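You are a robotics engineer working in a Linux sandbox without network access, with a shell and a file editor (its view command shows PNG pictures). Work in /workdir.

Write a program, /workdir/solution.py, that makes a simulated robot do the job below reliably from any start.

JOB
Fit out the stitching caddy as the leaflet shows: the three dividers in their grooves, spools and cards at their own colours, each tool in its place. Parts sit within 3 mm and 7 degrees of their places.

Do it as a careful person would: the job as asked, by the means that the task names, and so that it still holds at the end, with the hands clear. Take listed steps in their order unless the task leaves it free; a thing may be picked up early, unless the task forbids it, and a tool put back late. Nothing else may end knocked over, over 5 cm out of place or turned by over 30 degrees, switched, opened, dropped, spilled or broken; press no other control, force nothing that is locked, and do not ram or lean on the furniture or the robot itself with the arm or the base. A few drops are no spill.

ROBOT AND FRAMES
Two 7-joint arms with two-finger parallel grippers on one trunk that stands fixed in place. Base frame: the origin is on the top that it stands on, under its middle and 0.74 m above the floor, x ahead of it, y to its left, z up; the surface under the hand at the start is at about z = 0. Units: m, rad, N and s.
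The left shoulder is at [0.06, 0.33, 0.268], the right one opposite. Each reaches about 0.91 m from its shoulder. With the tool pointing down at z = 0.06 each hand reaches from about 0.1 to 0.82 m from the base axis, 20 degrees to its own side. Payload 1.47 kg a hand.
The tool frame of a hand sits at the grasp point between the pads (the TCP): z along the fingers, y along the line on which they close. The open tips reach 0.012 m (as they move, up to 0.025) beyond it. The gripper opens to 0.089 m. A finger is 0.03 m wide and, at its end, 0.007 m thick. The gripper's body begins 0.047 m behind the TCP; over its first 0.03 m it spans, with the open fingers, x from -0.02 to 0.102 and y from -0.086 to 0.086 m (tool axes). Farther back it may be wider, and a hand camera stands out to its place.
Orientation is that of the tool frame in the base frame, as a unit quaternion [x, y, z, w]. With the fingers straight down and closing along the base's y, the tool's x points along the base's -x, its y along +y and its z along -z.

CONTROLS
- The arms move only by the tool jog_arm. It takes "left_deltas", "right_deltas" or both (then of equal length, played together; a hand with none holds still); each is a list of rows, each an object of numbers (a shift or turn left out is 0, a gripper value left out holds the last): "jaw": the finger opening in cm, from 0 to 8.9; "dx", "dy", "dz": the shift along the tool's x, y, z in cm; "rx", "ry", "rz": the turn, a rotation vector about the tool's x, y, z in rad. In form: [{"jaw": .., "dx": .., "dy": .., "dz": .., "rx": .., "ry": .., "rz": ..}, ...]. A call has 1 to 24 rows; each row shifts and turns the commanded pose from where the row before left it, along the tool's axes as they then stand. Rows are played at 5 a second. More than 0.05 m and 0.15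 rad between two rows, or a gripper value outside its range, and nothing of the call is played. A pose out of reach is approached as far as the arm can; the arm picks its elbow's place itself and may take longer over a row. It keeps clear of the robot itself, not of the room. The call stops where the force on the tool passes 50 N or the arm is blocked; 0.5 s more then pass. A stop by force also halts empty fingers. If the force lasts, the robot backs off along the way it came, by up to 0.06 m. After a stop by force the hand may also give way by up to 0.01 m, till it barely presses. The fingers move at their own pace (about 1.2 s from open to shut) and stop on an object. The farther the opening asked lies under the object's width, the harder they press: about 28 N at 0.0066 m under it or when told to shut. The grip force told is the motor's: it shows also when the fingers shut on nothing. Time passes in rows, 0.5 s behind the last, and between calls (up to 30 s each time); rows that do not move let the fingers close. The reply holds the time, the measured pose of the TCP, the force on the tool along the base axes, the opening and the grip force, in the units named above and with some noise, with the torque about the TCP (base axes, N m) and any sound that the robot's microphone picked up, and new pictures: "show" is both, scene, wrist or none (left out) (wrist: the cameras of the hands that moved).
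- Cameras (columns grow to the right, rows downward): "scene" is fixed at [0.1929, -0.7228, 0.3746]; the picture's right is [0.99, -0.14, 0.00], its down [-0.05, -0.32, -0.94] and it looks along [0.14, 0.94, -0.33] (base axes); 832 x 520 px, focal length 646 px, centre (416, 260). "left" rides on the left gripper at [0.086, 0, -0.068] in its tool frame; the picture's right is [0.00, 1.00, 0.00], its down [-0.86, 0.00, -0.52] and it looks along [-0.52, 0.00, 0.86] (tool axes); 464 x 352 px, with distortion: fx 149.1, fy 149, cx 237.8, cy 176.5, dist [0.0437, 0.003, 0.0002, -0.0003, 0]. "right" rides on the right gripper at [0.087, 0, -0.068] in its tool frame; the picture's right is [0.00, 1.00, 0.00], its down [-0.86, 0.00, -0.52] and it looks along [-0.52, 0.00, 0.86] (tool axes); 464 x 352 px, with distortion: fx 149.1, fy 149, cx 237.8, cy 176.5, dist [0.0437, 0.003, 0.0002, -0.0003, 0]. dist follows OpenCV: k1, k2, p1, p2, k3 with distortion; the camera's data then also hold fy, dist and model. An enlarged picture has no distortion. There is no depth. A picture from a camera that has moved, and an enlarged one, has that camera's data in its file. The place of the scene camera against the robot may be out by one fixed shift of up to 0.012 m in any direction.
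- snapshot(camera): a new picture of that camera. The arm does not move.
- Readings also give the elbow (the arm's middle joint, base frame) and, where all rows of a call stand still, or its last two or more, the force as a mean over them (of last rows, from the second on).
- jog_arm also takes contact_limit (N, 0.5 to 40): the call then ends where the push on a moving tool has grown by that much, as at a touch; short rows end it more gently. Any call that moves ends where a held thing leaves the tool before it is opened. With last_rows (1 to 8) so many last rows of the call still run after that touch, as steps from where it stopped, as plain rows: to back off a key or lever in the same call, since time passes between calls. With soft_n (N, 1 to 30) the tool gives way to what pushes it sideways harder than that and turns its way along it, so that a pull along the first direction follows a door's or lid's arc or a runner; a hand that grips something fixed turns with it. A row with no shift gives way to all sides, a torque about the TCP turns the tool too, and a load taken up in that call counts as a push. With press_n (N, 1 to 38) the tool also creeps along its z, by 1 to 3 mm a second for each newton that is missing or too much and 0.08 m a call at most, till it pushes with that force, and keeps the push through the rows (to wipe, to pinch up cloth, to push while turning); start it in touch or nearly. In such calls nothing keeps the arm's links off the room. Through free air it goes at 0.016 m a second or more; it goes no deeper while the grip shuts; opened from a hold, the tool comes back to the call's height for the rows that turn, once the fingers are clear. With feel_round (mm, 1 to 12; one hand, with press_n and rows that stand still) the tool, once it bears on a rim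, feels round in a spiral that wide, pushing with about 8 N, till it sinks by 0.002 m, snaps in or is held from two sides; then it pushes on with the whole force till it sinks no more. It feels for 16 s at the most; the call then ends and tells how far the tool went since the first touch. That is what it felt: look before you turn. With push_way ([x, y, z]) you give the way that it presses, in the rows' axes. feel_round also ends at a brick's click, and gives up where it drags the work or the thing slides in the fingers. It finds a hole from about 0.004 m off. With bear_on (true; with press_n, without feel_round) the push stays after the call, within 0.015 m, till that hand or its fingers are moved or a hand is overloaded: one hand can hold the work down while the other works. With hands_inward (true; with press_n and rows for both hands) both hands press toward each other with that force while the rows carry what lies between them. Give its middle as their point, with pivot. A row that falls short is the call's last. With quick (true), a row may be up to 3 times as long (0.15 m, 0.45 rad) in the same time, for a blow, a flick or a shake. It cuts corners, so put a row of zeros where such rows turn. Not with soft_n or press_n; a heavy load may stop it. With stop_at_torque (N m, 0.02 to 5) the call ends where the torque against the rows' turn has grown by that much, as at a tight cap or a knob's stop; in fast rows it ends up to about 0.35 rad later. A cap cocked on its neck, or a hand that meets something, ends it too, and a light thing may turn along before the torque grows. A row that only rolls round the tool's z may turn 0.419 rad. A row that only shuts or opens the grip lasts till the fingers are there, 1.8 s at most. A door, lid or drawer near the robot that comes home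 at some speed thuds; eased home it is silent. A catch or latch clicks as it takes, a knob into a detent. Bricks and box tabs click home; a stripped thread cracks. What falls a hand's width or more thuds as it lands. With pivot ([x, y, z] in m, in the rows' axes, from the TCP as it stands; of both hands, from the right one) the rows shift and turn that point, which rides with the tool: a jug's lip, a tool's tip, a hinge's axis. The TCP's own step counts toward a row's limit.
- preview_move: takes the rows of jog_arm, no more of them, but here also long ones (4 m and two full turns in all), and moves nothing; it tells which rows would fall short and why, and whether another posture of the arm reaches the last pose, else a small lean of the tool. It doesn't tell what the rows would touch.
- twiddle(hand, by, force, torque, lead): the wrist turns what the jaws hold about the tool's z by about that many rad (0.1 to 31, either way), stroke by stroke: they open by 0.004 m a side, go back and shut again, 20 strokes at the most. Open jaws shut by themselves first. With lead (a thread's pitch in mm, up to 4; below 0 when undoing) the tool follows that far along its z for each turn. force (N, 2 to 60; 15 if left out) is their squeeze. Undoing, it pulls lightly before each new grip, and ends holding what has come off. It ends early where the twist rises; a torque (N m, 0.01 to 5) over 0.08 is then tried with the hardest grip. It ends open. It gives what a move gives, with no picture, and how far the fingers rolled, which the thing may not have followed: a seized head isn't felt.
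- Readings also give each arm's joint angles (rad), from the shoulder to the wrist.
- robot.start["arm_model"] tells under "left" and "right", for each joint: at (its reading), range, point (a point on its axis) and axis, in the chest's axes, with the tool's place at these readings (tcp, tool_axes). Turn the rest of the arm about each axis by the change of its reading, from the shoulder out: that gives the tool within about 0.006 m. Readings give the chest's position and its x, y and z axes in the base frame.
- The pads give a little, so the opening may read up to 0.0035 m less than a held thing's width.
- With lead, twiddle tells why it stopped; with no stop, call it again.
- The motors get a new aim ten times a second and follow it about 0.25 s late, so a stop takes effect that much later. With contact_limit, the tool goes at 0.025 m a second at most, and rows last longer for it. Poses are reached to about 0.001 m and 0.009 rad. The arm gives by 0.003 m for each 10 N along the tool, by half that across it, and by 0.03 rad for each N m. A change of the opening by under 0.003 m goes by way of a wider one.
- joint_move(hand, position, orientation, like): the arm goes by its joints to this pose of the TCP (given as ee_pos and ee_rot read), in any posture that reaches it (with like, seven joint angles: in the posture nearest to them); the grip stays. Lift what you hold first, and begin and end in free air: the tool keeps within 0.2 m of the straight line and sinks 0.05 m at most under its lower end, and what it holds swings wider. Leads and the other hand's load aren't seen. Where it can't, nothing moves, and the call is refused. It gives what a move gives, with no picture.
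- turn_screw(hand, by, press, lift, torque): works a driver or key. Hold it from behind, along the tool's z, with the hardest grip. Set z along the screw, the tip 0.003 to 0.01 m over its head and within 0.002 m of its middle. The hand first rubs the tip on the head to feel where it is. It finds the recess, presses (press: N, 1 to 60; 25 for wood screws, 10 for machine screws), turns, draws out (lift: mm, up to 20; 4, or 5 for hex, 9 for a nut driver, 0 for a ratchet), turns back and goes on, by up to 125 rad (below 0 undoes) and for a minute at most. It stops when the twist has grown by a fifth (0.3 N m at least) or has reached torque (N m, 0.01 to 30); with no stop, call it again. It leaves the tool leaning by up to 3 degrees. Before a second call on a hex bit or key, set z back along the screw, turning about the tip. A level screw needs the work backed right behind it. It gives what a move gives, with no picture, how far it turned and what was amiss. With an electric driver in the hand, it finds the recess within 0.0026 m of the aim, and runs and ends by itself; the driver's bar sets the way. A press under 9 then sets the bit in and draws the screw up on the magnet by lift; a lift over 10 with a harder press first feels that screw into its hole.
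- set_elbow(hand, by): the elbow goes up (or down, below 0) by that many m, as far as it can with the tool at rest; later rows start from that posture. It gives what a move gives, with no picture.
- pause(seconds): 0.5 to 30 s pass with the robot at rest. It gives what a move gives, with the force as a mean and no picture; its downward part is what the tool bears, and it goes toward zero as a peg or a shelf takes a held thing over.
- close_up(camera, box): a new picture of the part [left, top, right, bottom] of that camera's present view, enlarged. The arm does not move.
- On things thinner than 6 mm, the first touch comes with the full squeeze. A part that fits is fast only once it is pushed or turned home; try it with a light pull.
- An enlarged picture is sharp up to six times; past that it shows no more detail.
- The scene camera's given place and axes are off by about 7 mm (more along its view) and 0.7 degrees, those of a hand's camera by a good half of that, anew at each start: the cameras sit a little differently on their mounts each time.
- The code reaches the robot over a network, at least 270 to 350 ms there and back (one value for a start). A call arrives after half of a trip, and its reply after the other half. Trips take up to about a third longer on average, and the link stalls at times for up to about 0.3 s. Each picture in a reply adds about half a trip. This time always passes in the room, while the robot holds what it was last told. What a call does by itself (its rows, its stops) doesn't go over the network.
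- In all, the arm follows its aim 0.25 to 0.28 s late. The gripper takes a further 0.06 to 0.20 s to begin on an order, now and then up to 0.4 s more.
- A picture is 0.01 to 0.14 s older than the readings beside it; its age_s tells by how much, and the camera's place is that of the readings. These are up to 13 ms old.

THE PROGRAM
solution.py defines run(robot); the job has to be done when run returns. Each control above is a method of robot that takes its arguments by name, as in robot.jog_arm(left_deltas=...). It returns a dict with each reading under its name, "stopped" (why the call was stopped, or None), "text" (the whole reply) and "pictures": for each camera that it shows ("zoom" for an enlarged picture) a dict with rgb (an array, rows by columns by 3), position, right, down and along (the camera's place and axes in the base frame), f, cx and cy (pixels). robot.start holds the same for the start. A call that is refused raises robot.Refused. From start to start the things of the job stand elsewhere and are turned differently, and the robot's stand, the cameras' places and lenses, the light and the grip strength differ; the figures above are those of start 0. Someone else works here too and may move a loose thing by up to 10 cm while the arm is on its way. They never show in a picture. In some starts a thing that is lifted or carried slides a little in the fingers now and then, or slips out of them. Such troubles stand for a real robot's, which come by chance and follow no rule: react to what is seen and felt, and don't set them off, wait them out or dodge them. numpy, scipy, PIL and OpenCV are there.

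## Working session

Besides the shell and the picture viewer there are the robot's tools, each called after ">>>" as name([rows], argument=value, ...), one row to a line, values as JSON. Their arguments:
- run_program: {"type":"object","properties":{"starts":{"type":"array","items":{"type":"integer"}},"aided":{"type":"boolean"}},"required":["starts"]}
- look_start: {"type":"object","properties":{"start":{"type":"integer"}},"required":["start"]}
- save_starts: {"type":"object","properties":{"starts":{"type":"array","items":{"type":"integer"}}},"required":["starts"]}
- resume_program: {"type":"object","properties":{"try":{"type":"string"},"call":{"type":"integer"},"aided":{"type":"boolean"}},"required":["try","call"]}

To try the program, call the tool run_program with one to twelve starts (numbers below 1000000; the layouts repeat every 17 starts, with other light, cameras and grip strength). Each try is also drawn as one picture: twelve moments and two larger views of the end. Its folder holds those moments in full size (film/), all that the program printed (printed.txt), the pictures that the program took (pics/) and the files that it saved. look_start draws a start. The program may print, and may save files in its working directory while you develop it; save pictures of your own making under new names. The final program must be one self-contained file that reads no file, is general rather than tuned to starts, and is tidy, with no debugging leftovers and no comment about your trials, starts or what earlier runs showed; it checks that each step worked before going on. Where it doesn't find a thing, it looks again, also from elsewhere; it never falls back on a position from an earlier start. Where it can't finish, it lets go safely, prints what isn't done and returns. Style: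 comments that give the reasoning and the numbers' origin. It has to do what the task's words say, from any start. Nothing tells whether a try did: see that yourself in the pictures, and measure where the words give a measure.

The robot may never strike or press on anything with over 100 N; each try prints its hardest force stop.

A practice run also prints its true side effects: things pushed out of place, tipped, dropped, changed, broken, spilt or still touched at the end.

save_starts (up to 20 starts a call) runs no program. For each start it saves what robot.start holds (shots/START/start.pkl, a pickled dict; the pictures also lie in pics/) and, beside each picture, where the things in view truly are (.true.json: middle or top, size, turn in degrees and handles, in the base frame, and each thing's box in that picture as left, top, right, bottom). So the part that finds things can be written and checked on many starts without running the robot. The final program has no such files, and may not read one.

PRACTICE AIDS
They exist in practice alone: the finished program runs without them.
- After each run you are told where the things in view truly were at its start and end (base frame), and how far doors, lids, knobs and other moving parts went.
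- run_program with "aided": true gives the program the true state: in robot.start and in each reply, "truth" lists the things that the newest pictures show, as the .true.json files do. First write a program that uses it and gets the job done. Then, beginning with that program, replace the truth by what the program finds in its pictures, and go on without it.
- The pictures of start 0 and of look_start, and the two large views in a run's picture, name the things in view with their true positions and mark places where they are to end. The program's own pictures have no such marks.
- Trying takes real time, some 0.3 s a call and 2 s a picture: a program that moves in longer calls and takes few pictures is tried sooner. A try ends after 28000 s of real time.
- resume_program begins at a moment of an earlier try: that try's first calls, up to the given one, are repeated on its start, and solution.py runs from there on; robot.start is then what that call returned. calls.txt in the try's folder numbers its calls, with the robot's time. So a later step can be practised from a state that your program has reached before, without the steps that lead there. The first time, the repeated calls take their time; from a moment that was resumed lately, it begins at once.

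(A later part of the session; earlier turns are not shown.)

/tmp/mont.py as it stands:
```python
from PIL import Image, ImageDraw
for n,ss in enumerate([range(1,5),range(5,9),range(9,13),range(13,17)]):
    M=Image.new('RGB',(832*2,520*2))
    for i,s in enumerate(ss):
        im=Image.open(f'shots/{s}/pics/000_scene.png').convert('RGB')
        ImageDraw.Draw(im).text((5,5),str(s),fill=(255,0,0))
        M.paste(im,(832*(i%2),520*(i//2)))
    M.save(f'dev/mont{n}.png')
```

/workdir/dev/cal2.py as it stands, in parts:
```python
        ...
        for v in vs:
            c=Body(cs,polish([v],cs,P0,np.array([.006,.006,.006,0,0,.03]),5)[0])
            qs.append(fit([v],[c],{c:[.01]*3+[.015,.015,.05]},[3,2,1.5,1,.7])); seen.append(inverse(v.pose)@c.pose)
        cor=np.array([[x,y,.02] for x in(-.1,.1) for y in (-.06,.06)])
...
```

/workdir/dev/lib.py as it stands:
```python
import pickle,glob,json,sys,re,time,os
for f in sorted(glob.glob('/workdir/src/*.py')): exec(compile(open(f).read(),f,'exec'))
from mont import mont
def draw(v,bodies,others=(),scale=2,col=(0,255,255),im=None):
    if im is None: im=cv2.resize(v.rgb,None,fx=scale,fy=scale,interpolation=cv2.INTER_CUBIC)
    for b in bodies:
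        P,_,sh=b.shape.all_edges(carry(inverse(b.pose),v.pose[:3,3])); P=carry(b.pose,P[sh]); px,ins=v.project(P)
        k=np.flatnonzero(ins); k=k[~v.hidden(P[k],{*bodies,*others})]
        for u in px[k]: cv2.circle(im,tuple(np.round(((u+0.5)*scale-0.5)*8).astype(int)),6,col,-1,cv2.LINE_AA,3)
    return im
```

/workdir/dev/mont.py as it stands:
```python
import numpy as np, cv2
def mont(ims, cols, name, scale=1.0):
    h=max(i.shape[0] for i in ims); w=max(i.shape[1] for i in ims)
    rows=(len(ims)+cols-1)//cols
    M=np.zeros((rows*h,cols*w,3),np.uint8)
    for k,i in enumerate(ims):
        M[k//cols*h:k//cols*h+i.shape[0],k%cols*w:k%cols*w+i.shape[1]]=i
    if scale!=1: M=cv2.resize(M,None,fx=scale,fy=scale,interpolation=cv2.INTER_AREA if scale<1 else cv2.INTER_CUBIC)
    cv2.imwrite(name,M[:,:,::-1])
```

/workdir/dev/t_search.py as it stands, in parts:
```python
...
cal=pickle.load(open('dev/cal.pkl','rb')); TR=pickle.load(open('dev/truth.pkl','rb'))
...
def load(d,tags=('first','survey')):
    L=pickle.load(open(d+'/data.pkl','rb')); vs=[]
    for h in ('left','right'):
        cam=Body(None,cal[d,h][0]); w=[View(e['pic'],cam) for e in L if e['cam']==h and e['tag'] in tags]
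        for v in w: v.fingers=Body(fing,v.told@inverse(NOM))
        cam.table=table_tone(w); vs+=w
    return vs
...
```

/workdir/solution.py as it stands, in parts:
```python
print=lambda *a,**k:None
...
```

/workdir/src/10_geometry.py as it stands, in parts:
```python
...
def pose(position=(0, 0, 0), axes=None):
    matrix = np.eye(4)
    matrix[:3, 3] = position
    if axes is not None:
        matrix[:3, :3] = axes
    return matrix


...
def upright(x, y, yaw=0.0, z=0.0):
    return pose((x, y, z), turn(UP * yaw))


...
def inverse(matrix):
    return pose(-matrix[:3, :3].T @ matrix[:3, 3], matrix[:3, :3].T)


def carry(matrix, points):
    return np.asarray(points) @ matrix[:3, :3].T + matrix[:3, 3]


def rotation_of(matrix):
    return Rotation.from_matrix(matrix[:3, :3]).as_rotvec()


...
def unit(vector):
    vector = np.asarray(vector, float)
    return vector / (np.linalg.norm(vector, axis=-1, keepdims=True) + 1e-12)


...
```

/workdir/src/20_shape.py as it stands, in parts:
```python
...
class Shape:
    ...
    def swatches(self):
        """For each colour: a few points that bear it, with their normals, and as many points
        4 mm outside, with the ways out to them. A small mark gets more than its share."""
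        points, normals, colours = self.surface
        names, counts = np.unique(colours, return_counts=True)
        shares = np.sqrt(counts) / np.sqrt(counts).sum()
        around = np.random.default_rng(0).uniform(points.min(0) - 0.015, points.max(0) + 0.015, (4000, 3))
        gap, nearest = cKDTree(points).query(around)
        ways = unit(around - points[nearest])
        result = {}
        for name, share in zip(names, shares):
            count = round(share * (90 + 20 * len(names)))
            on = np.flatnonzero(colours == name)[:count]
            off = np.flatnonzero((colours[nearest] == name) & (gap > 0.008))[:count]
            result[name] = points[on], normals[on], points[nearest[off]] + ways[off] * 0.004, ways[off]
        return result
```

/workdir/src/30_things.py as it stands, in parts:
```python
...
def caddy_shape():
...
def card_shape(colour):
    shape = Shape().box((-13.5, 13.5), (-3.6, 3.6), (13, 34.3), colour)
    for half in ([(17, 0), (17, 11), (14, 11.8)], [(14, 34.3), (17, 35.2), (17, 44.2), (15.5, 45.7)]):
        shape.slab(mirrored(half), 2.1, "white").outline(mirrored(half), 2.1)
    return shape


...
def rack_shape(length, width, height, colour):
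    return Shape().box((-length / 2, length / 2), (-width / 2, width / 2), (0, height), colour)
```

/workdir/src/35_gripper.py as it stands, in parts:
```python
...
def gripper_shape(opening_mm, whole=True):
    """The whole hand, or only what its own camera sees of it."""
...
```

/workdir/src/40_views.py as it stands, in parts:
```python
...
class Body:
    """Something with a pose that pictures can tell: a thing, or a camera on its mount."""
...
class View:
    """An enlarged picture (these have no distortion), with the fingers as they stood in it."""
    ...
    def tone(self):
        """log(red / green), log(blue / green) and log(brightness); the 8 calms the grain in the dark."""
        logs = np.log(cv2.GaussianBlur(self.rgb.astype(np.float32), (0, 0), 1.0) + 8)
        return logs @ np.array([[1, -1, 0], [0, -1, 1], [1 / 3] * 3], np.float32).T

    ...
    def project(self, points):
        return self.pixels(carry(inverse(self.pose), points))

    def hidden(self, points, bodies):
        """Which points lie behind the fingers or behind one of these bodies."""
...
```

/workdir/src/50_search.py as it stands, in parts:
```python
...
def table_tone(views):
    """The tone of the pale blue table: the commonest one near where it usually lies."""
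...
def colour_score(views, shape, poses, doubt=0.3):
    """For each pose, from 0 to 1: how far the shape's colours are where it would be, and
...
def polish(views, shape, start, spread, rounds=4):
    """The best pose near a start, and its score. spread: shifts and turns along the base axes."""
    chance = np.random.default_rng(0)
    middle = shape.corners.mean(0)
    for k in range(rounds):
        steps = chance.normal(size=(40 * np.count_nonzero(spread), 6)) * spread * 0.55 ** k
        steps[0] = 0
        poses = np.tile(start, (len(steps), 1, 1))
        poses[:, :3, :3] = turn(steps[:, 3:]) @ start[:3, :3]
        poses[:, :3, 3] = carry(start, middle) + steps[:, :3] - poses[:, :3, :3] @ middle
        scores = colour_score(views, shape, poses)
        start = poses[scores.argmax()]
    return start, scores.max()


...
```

```bash
cd /workdir && cat > dev/t4.py <<'E'
from lib import *
cs=caddy_shape(); cal=pickle.load(open('dev/cal.pkl','rb')); ims=[]
def mk(e,cam):
    v=View(e['pic'],cam); v.fingers=Body(gripper_shape(round(e['st'][e['cam']+'_opening']*1000,1),False),v.told@inverse(CAMERA_SEAT)); return v
for d,h in [('runs/008_start1','left'),('runs/008_start4','right'),('runs/009_start3','right'),('runs/008_start6','left')]:
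    L=pickle.load(open(d+'/data.pkl','rb'))
    cam=Body(None,cal[d,h][0]); vs=[mk(e,cam) for e in L if e['tag']=='caddy' and e['cam']==h]
    cam.table=table_tone([mk(e,cam) for e in L if e['tag'] in('first','survey') and e['cam']==h]); P0=cal[d,h][1]
    for v in vs:
        p,s=polish([v],cs,P0,np.array([.006,.006,.006,0,0,.03]),5); print(np.round((inverse(P0)@p)[:3,3]*1000,1),np.round(rotation_of(inverse(P0)@p)[2]*1000),round(s,2),colour_score([v],cs,P0[None]).round(2))
    ims+=[draw(v,[Body(cs,p)],scale=1)]
mont(ims,4,'dev/a.png',1)
print({k:len(x[0]) for k,x in cs.swatches.items()})
E
python3 dev/t4.py
```

```text
[-0.2  0.2  4.4] -2.0 0.35 [0.32]
[-0.6  0.3  0.3] 2.0 0.46 [0.45]
[-4.6 -1.2  7. ] -0.0 0.32 [0.23]
[-0.4 -0.2  0.2] -3.0 0.43 [0.41]
[ 0.5 -0.9 -1. ] 8.0 0.38 [0.36]
[-6.4  4.6 10.4] -16.0 0.27 [0.2]
[ 0.  -0.3 -0. ] 8.0 0.4 [0.39]
[ 1.2 -1.4 -0.6] 5.0 0.42 [0.37]
[-4.7  5.1 14.7] -42.0 0.29 [0.23]
[-0.3  0.3 -0.3] 4.0 0.39 [0.38]
[ 0.6 -0.6 -0.6] -0.0 0.37 [0.36]
[  1.7 -21.1   3.2] 42.0 0.24 [0.2]
{np.str_('blue'): 12, np.str_('felt'): 93, np.str_('green'): 10, np.str_('oak'): 29, np.str_('orange'): 15, np.str_('pink'): 14, np.str_('purple'): 13, np.str_('red'): 11, np.str_('teal'): 12, np.str_('walnut'): 92, np.str_('yellow'): 10}
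```

View /workdir/dev/a.png

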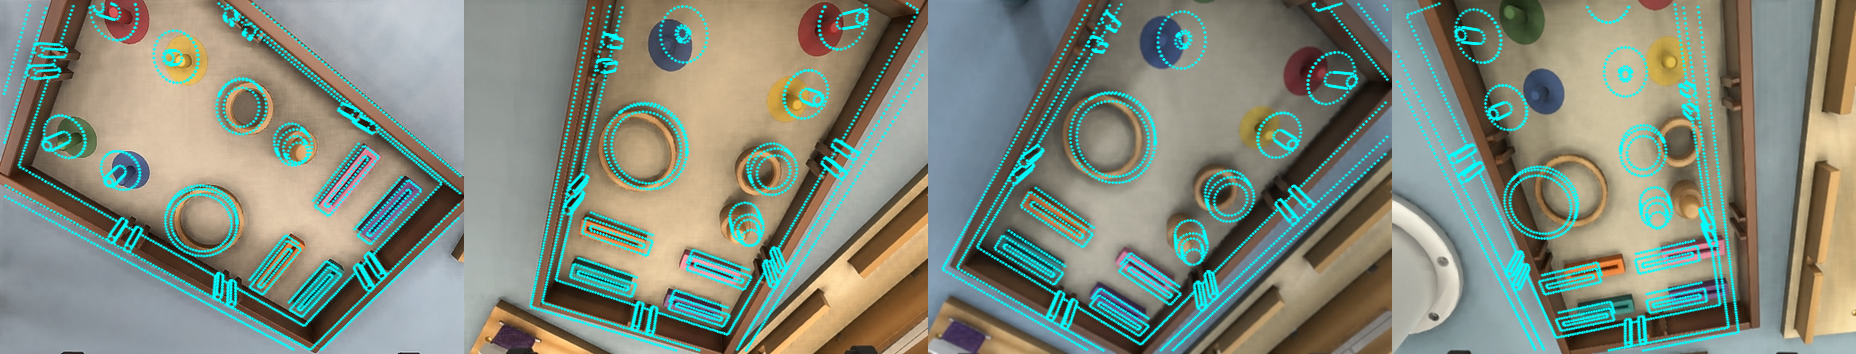

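```bash
cd /workdir && python3 - <<'E'
s=open('/workdir/src/20_shape.py').read()
s=s.replace('''        ways = unit(around - points[nearest])
''','''        ways = unit(around - points[nearest])
        halo = points[nearest] + ways * 0.004
        hull = ConvexHull(self.corners).equations
        outside = (gap > 0.008) & ((halo @ hull[:, :3].T + hull[:, 3]).max(1) > 0.001)
''').replace('''(colours[nearest] == name) & (gap > 0.008))[:count]
            result[name] = points[on], normals[on], points[nearest[off]] + ways[off] * 0.004, ways[off]''','''(colours[nearest] == name) & outside)[:count]
            result[name] = points[on], normals[on], halo[off], ways[off]''')
open('/workdir/src/20_shape.py','w').write(s)
s=open('/workdir/src/50_search.py').read()
s=s.replace("scores = colour_score(views, shape, poses)\n        start = poses[scores.argmax()]\n    return start, scores.max()","start = poses[colour_score(views, shape, poses, doubt=0.05).argmax()]\n    return start, colour_score(views, shape, start[None])[0]")
open('/workdir/src/50_search.py','w').write(s)
E
python3 dev/t4.py; python3 dev/cal2.py | cut -c1-150
```

```text
[-0.2 -0.   1.8] 3.0 0.38 [0.31]
[-0.7 -0.4 -0.7] -2.0 0.41 [0.4]
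[-1.4 -0.8  1.2] -33.0 0.38 [0.32]
[-0.2 -1.  -0.3] -13.0 0.41 [0.37]
[-3.1  1.7  4.2] -16.0 0.42 [0.38]
[0.6 0.4 0.5] 4.0 0.41 [0.39]
[-0.5 -1.4  0.2] -17.0 0.4 [0.34]
[ 0.9 -0.6 -0.5] -6.0 0.45 [0.43]
[-2.3 -1.5  4.7] -11.0 0.42 [0.39]
[-0.7  2.1  2.9] 4.0 0.42 [0.37]
[ 0.1 -0.6 -0.5] -3.0 0.35 [0.34]
[-0.8  1.9  2.1] -21.0 0.4 [0.35]
{np.str_('blue'): 12, np.str_('felt'): 93, np.str_('green'): 10, np.str_('oak'): 29, np.str_('orange'): 15, np.str_('pink'): 14, np.str_('purple'): 13, np.str_('red'): 11, np.str_('teal'): 12, np.str_('walnut'): 92, np.str_('yellow'): 10}
start1 l [0.93 0.95 0.92] 0.93 0.94 4 caddy [-1.  -0.3] 0.44 mount [-1.7 -1.5 -1.8] [-5. -7. -0.] fing [ 0.9 -0.2 -1.1] [ 0.8 -0.2 -1.7] 3
start1 r [0.92 0.93 0.92] 0.92 0.93 2 caddy [-0.5  0.3] 0.43 mount [ 0.6 -1.   2.8] [-8.  2. -1.] fing [ 1.3 -0.5 -2.1] [ 0.6 -0.6 -1.9] 3
start4 l [0.9  0.9  0.88] 0.89 0.91 7 caddy [ 0.1 -1.3] -0.25 mount [-0.6  2.7  7.9] [-2. -8. -2.] fing [ 1.3 -0.1 -1.5] [ 1.  -0.1 -1.9] 3
start4 r [0.92 0.92 0.93] 0.92 0.94 4 caddy [-0.2 -0.8] -0.37 mount [ 2.3 -0.1 -0.6] [-8. -0.  8.] fing [ 0.8  0.1 -1.8] [-0.2  0.  -1.2] 2
start6 l [0.92 0.93 0.88] 0.91 0.93 5 caddy [-0.7 -0.6] 0.13 mount [ 0.3 -2.1 -4.2] [-3. -6. -3.] fing [ 0.9 -0.4 -1.5] [ 1.9 -0.4 -3.5] 2
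start6 r [0.95 0.94 0.31] 0.7 0.8 1 caddy [ 7.  -1.3] -2.31 mount [ 2.3 -0.9 -2.2] [ -3. -22.  43.] fing [ 2.3 -1.4 -0.5] [ 1.9  0.5 -1. ] 2
start9 l [0.89 0.93 0.21] 0.28 0.28 3 caddy [ -2.1 -11.1] 9.19 mount [-15.6 -12.3   3.7] [ -33.  110. -128.] fing [ 0.3 -1.8 -1.1] [-1.1  0.4 -0.5] 3
start9 r [0.87 0.91 0.32] 0.89 0.89 2 caddy [ 0.3 -0.5] 0.23 mount [ 4.6 -0.2  2.5] [-11.   5.   6.] fing [ 1.  -0.8 -1.7] [ 0.9 -0.7 -2.7] 2
start12 l [0.92 0.92 0.92] 0.92 0.93 7 caddy [-0.5 -0.9] -0.13 mount [ 1.8 -3.8 -0.6] [-3.  5.  3.] fing [ 0.5  0.2 -1.4] [ 1.1  0.1 -2.5] 3
start12 r [0.92 0.9  0.5 ] 0.9 0.92 4 caddy [-0.7 -0.4] -0.12 mount [-0.5 -0.7 -0.1] [ 0. -2. -0.] fing [ 1.   0.  -2.2] [ 0.4 -0.  -2.3] 2
start14 l [0.91 0.93 0.92] 0.91 0.93 2 caddy [0.7 0.9] 0.31 mount [-0.5  0.1 -0.9] [-3. -3.  0.] fing [ 0.5  0.1 -1.2] [ 1.2  0.1 -2.8] 2
start14 r [0.9  0.91 0.9 ] 0.9 0.91 2 caddy [0.9 0.3] 0.36 mount [0.2 3.4 7.8] [-0. -8.  2.] fing [ 0.7 -0.4 -1.6] [ 0.6 -0.4 -2.3] 2
start15 l [0.9  0.92 0.87] 0.89 0.9 4 caddy [-1.2 -1. ] 0.14 mount [ 1.6 -2.8 -3.4] [1. 0. 1.] fing [ 0.6 -0.  -1.7] [-0.3 -0.1 -1.2] 2
start15 r [0.93 0.92 0.91] 0.91 0.92 2 caddy [-1.4 -0.4] -0.09 mount [-1.3 -0.2  5.3] [-1.  3.  3.] fing [ 1.3 -0.5 -2.1] [ 1.3 -0.4 -2.8] 2
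start2 l [0.86 0.9  0.86] 0.87 0.89 4 caddy [ 0.6 -1.4] 0.5 mount [-0.  -7.4  3.1] [-4.  7. -6.] fing [ 0.7  0.1 -1.3] [ 0.8  0.1 -2.1] 2
start2 r [0.92 0.65 0.91] 0.91 0.92 2 caddy [-0.1 -1.2] 0.39 mount [-1.8 -2.4  8.7] [-0.  5.  4.] fing [ 1.  -0.3 -2. ] [ 0.9 -0.3 -2.6] 2
start3 l [0.85 0.91 0.89] 0.88 0.9 7 caddy [0.1 1.3] -0.0 mount [-2.9 -0.  -6.3] [-1.  0.  2.] fing [ 1.  -0.1 -1.7] [ 1.  -0.1 -2.5] 3
start3 r [0.88 0.88 0.4 ] 0.87 0.89 4 caddy [0.6 0.7] 0.05 mount [ 3.9 -0.3  2.5] [-1.  4. -1.] fing [ 0.8  0.  -2.1] [ 0.2 -0.  -2.2] 2
start5 l [0.9  0.91 0.86] 0.89 0.92 5 caddy [-1.3  0.3] 0.52 mount [ 3.  -2.4  0.9] [10. -6. -3.] fing [ 0.5 -0.1 -1.1] [ 0.1 -0.1 -1.4] 3
start5 r [0.89 0.34 0.32] 0.39 0.43 1 caddy [26.6 -7.1] -10.85 mount [ 25.5 -17.7  -3.3] [ -36. -147.  143.] fing [-0.7 -1.  -0.5] [ 0.5 -0.5 -0.3] 2
```

```bash
cd /workdir && df -h /workdir | tail -1 && python3 - <<'E'
import pickle,numpy as np
for s in range(17):
    d=pickle.load(open(f'shots/{s}/start.pkl','rb')); print(s,np.round(d['left_ee_pos'],2),np.round(d['right_ee_pos'],2),end=' | ')
m=d['arm_model']['left']; print(m)
E
sed -i 's/c=Body(cs,polish(\[v\],cs,P0,np.array(\[.006,.006,.006,0,0,.03\]),5)\[0\])/c=Body(cs,None)/; s/            qs.append(fit(\[v\],\[c\],{c:\[.01\]\*3+\[.015,.015,.05\]},\[3,2,1.5,1,.7\])); seen.append(inverse(v.pose)@c.pose)/            for k in range(8):\n                c.pose=polish([v],cs,P0@nudge(rng.normal(size=6)*[.004,.004,.004,0,0,.02]*(k>0)),np.array([.005,.005,.005,0,0,.02]),3)[0]; q=fit([v],[c],{c:[.01]*3+[.015,.015,.05]},[5,4,3,2,1.5,1,.7])\n                if q>.78: break\n            qs.append(q+k); seen.append(inverse(v.pose)@c.pose)/' dev/cal2.py && python3 dev/cal2.py | cut -c1-75
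```

```text
/dev/vda        252G  1.9G   80G   3% /
0 [0.4  0.23 0.33] [ 0.38 -0.11  0.34] | 1 [0.41 0.22 0.28] [ 0.48 -0.1   0.26] | 2 [0.36 0.3  0.33] [ 0.57 -0.06  0.27] | 3 [0.38 0.27 0.34] [ 0.38 -0.08  0.32] | 4 [0.45 0.28 0.25] [ 0.45 -0.1   0.28] | 5 [0.39 0.47 0.35] [0.46 0.08 0.28] | 6 [0.07 0.73 0.3 ] [0.39 0.07 0.34] | 7 [0.07 0.73 0.29] [0.46 0.01 0.3 ] | 8 [0.45 0.24 0.28] [ 0.37 -0.14  0.33] | 9 [0.44 0.29 0.25] [ 0.46 -0.08  0.24] | 10 [0.41 0.21 0.32] [ 0.44 -0.15  0.28] | 11 [0.41 0.34 0.27] [ 0.38 -0.1   0.3 ] | 12 [0.34 0.19 0.35] [ 0.45 -0.11  0.27] | 13 [0.37 0.27 0.35] [ 0.37 -0.14  0.33] | 14 [0.46 0.28 0.27] [ 0.38 -0.08  0.29] | 15 [0.33 0.46 0.35] [0.39 0.03 0.33] | 16 [0.56 0.34 0.26] [ 0.38 -0.08  0.34] | {'at': [1.85075, -0.69377, -1.50063, 1.81008, -0.7004, 1.431, -2.6529], 'range': [[-3.05433, 3.05433], [-2.02458, 2.05949], [-3.05433, 3.05433], [-0.05236, 3.15905], [-3.05433, 3.05433], [-1.65806, 3.10669], [-3.05433, 3.05433]], 'point': [[0.06, 0.33, 0.0], [0.06, 0.33, 0.0], [0.1118, 0.5101, 0.2253], [0.1613, 0.4929, 0.2276], [0.4917, 0.3743, 0.2389], [0.4917, 0.3743, 0.2389], [0.5589, 0.3387, 0.1419]], 'axis': [[0.0, 0.0, -1.0], [0.9611, -0.2763, 0.0], [-0.1767, -0.6146, -0.7688], [0.2793, 0.7177, -0.6379], [-0.8751, 0.4638, 0.1386], [0.4683, 0.8836, 0.0004], [-0.0009, 0.0, 1.0]], 'slides': [False, False, False, False, False, False, False], 'tcp': [0.559, 0.3387, -0.0079], 'tool_axes': [[-1.0, -0.0014, -0.0009], [-0.0014, 1.0, 0.0], [0.0009, 0.0, -1.0]]}
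start1 l [0.93 0.95 0.92] 0.93 0.94 4 caddy [-1.  -0.3] 0.44 mount [-1.7 -1
start1 r [0.92 0.93 0.92] 0.92 0.93 2 caddy [-0.5  0.3] 0.43 mount [ 0.6 -1
start4 l [0.9  0.9  0.88] 0.88 0.91 7 caddy [ 0.1 -1.3] -0.25 mount [-0.6  
start4 r [0.92 0.92 0.93] 0.92 0.94 4 caddy [-0.2 -0.8] -0.37 mount [ 2.3 -
start6 l [0.91 0.93 1.88] 0.91 0.93 5 caddy [-0.7 -0.6] 0.13 mount [ 0.3 -2
start6 r [0.95 0.94 0.94] 0.94 0.94 1 caddy [-0.4 -0.4] 0.05 mount [-1.4  0
start9 l [0.89 0.93 0.9 ] 0.9 0.92 4 caddy [ 0.7 -0. ] 0.27 mount [-0.4 -0.
start9 r [1.87 0.91 0.88] 0.89 0.89 2 caddy [ 0.3 -0.5] 0.23 mount [ 4.6 -0
start12 l [0.92 0.92 0.92] 0.92 0.93 7 caddy [-0.5 -0.9] -0.13 mount [ 1.8 
start12 r [0.92 0.9  0.89] 0.9 0.92 4 caddy [-0.7 -0.4] -0.12 mount [-0.5 -
start14 l [0.91 0.93 0.92] 0.91 0.93 2 caddy [0.7 0.9] 0.3 mount [-0.5  0.1
start14 r [2.9  0.91 0.9 ] 0.9 0.91 2 caddy [0.9 0.3] 0.36 mount [0.2 3.4 7
start15 l [0.9  0.92 0.87] 0.89 0.9 4 caddy [-1.2 -1. ] 0.14 mount [ 1.6 -2
start15 r [0.92 0.92 0.91] 0.91 0.92 2 caddy [-1.4 -0.4] -0.09 mount [-1.3 
start2 l [0.86 0.9  0.86] 0.87 0.89 4 caddy [ 0.6 -1.4] 0.5 mount [-0.  -7.
start2 r [0.92 0.92 0.91] 0.92 0.93 2 caddy [-0.1 -1.2] 0.39 mount [-1.8 -2
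start3 l [5.85 0.91 1.89] 0.88 0.9 7 caddy [0.1 1.3] -0.0 mount [-2.9 -0.  
start3 r [0.88 0.88 0.84] 0.87 0.89 4 caddy [0.6 0.7] 0.05 mount [ 3.9 -0.3
start5 l [0.9  0.91 0.86] 0.89 0.92 5 caddy [-1.3  0.3] 0.52 mount [ 3.  -2
start5 r [0.92 0.92 0.92] 0.92 0.93 1 caddy [-0.7  0.5] 0.41 mount [-0.1  2
```

```bash
cd /workdir && cat > dev/stat4.py <<'E'
from t_search import *
S={}
for d in sorted(TR):
    vs=load(d,('first','survey','caddy','fing')); cs=[u['centre'] for u in TR[d] if u['name']=='floss card']; cs.sort(key=lambda c:(round(c[0],2),c[1]))
    off=cal[d,'left'][1][:2,3]-[u for u in TR[d] if u['name']=='stitching caddy'][0]['centre'][:2]
    B={n:Body(card_shape(n),upright(*(c[:2]+off))) for n,c in zip(('pink','purple','orange','teal'),cs)}
    rack=Body(rack_shape(124,72,10,'pine'),upright(*(np.mean(cs,0)[:2]+off)))
    for v in vs:
        for n,b in B.items():
            P,N,C=b.shape.surface; P=P[:600];N=N[:600];C=C[:600]; W=carry(b.pose,P); px,ins=v.project(W)
            ok=ins&((unit(v.pose[:3,3]-W)*N).sum(1)>.45)&(abs(P[:,0])<11)&np.where(C=='white',(P[:,2]>.037)&(P[:,2]<.043),abs(P[:,2]-.023)<.007)
            k=np.flatnonzero(ok)
            if not len(k): continue
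            k=k[~v.hidden(W[k],[rack,*B.values()])]; u=px[k].round().astype(int); t=v.tone[u[:,1],u[:,0]]-v.camera.table
            for c in set(C[k]): S.setdefault(c,[]).append(t[C[k]==c])
for c in S:
    a=np.vstack(S[c]); lo,md,hi=np.percentile(a,[10,50,90],axis=0); print(f'{c:14s}',len(a),md.round(2),((hi-lo)/2.56).round(2))
E
sleep 100; python3 dev/stat4.py
```

```text
orange         3159 [ 0.71 -0.65 -0.77] [0.05 0.09 0.13]
white          6064 [ 0.14 -0.11 -0.03] [0.03 0.03 0.11]
teal           3717 [-0.46 -0.1  -0.9 ] [0.11 0.02 0.16]
pink           3278 [ 0.68  0.09 -0.53] [0.03 0.04 0.14]
purple         3679 [ 0.39  0.33 -0.84] [0.03 0.05 0.14]
```

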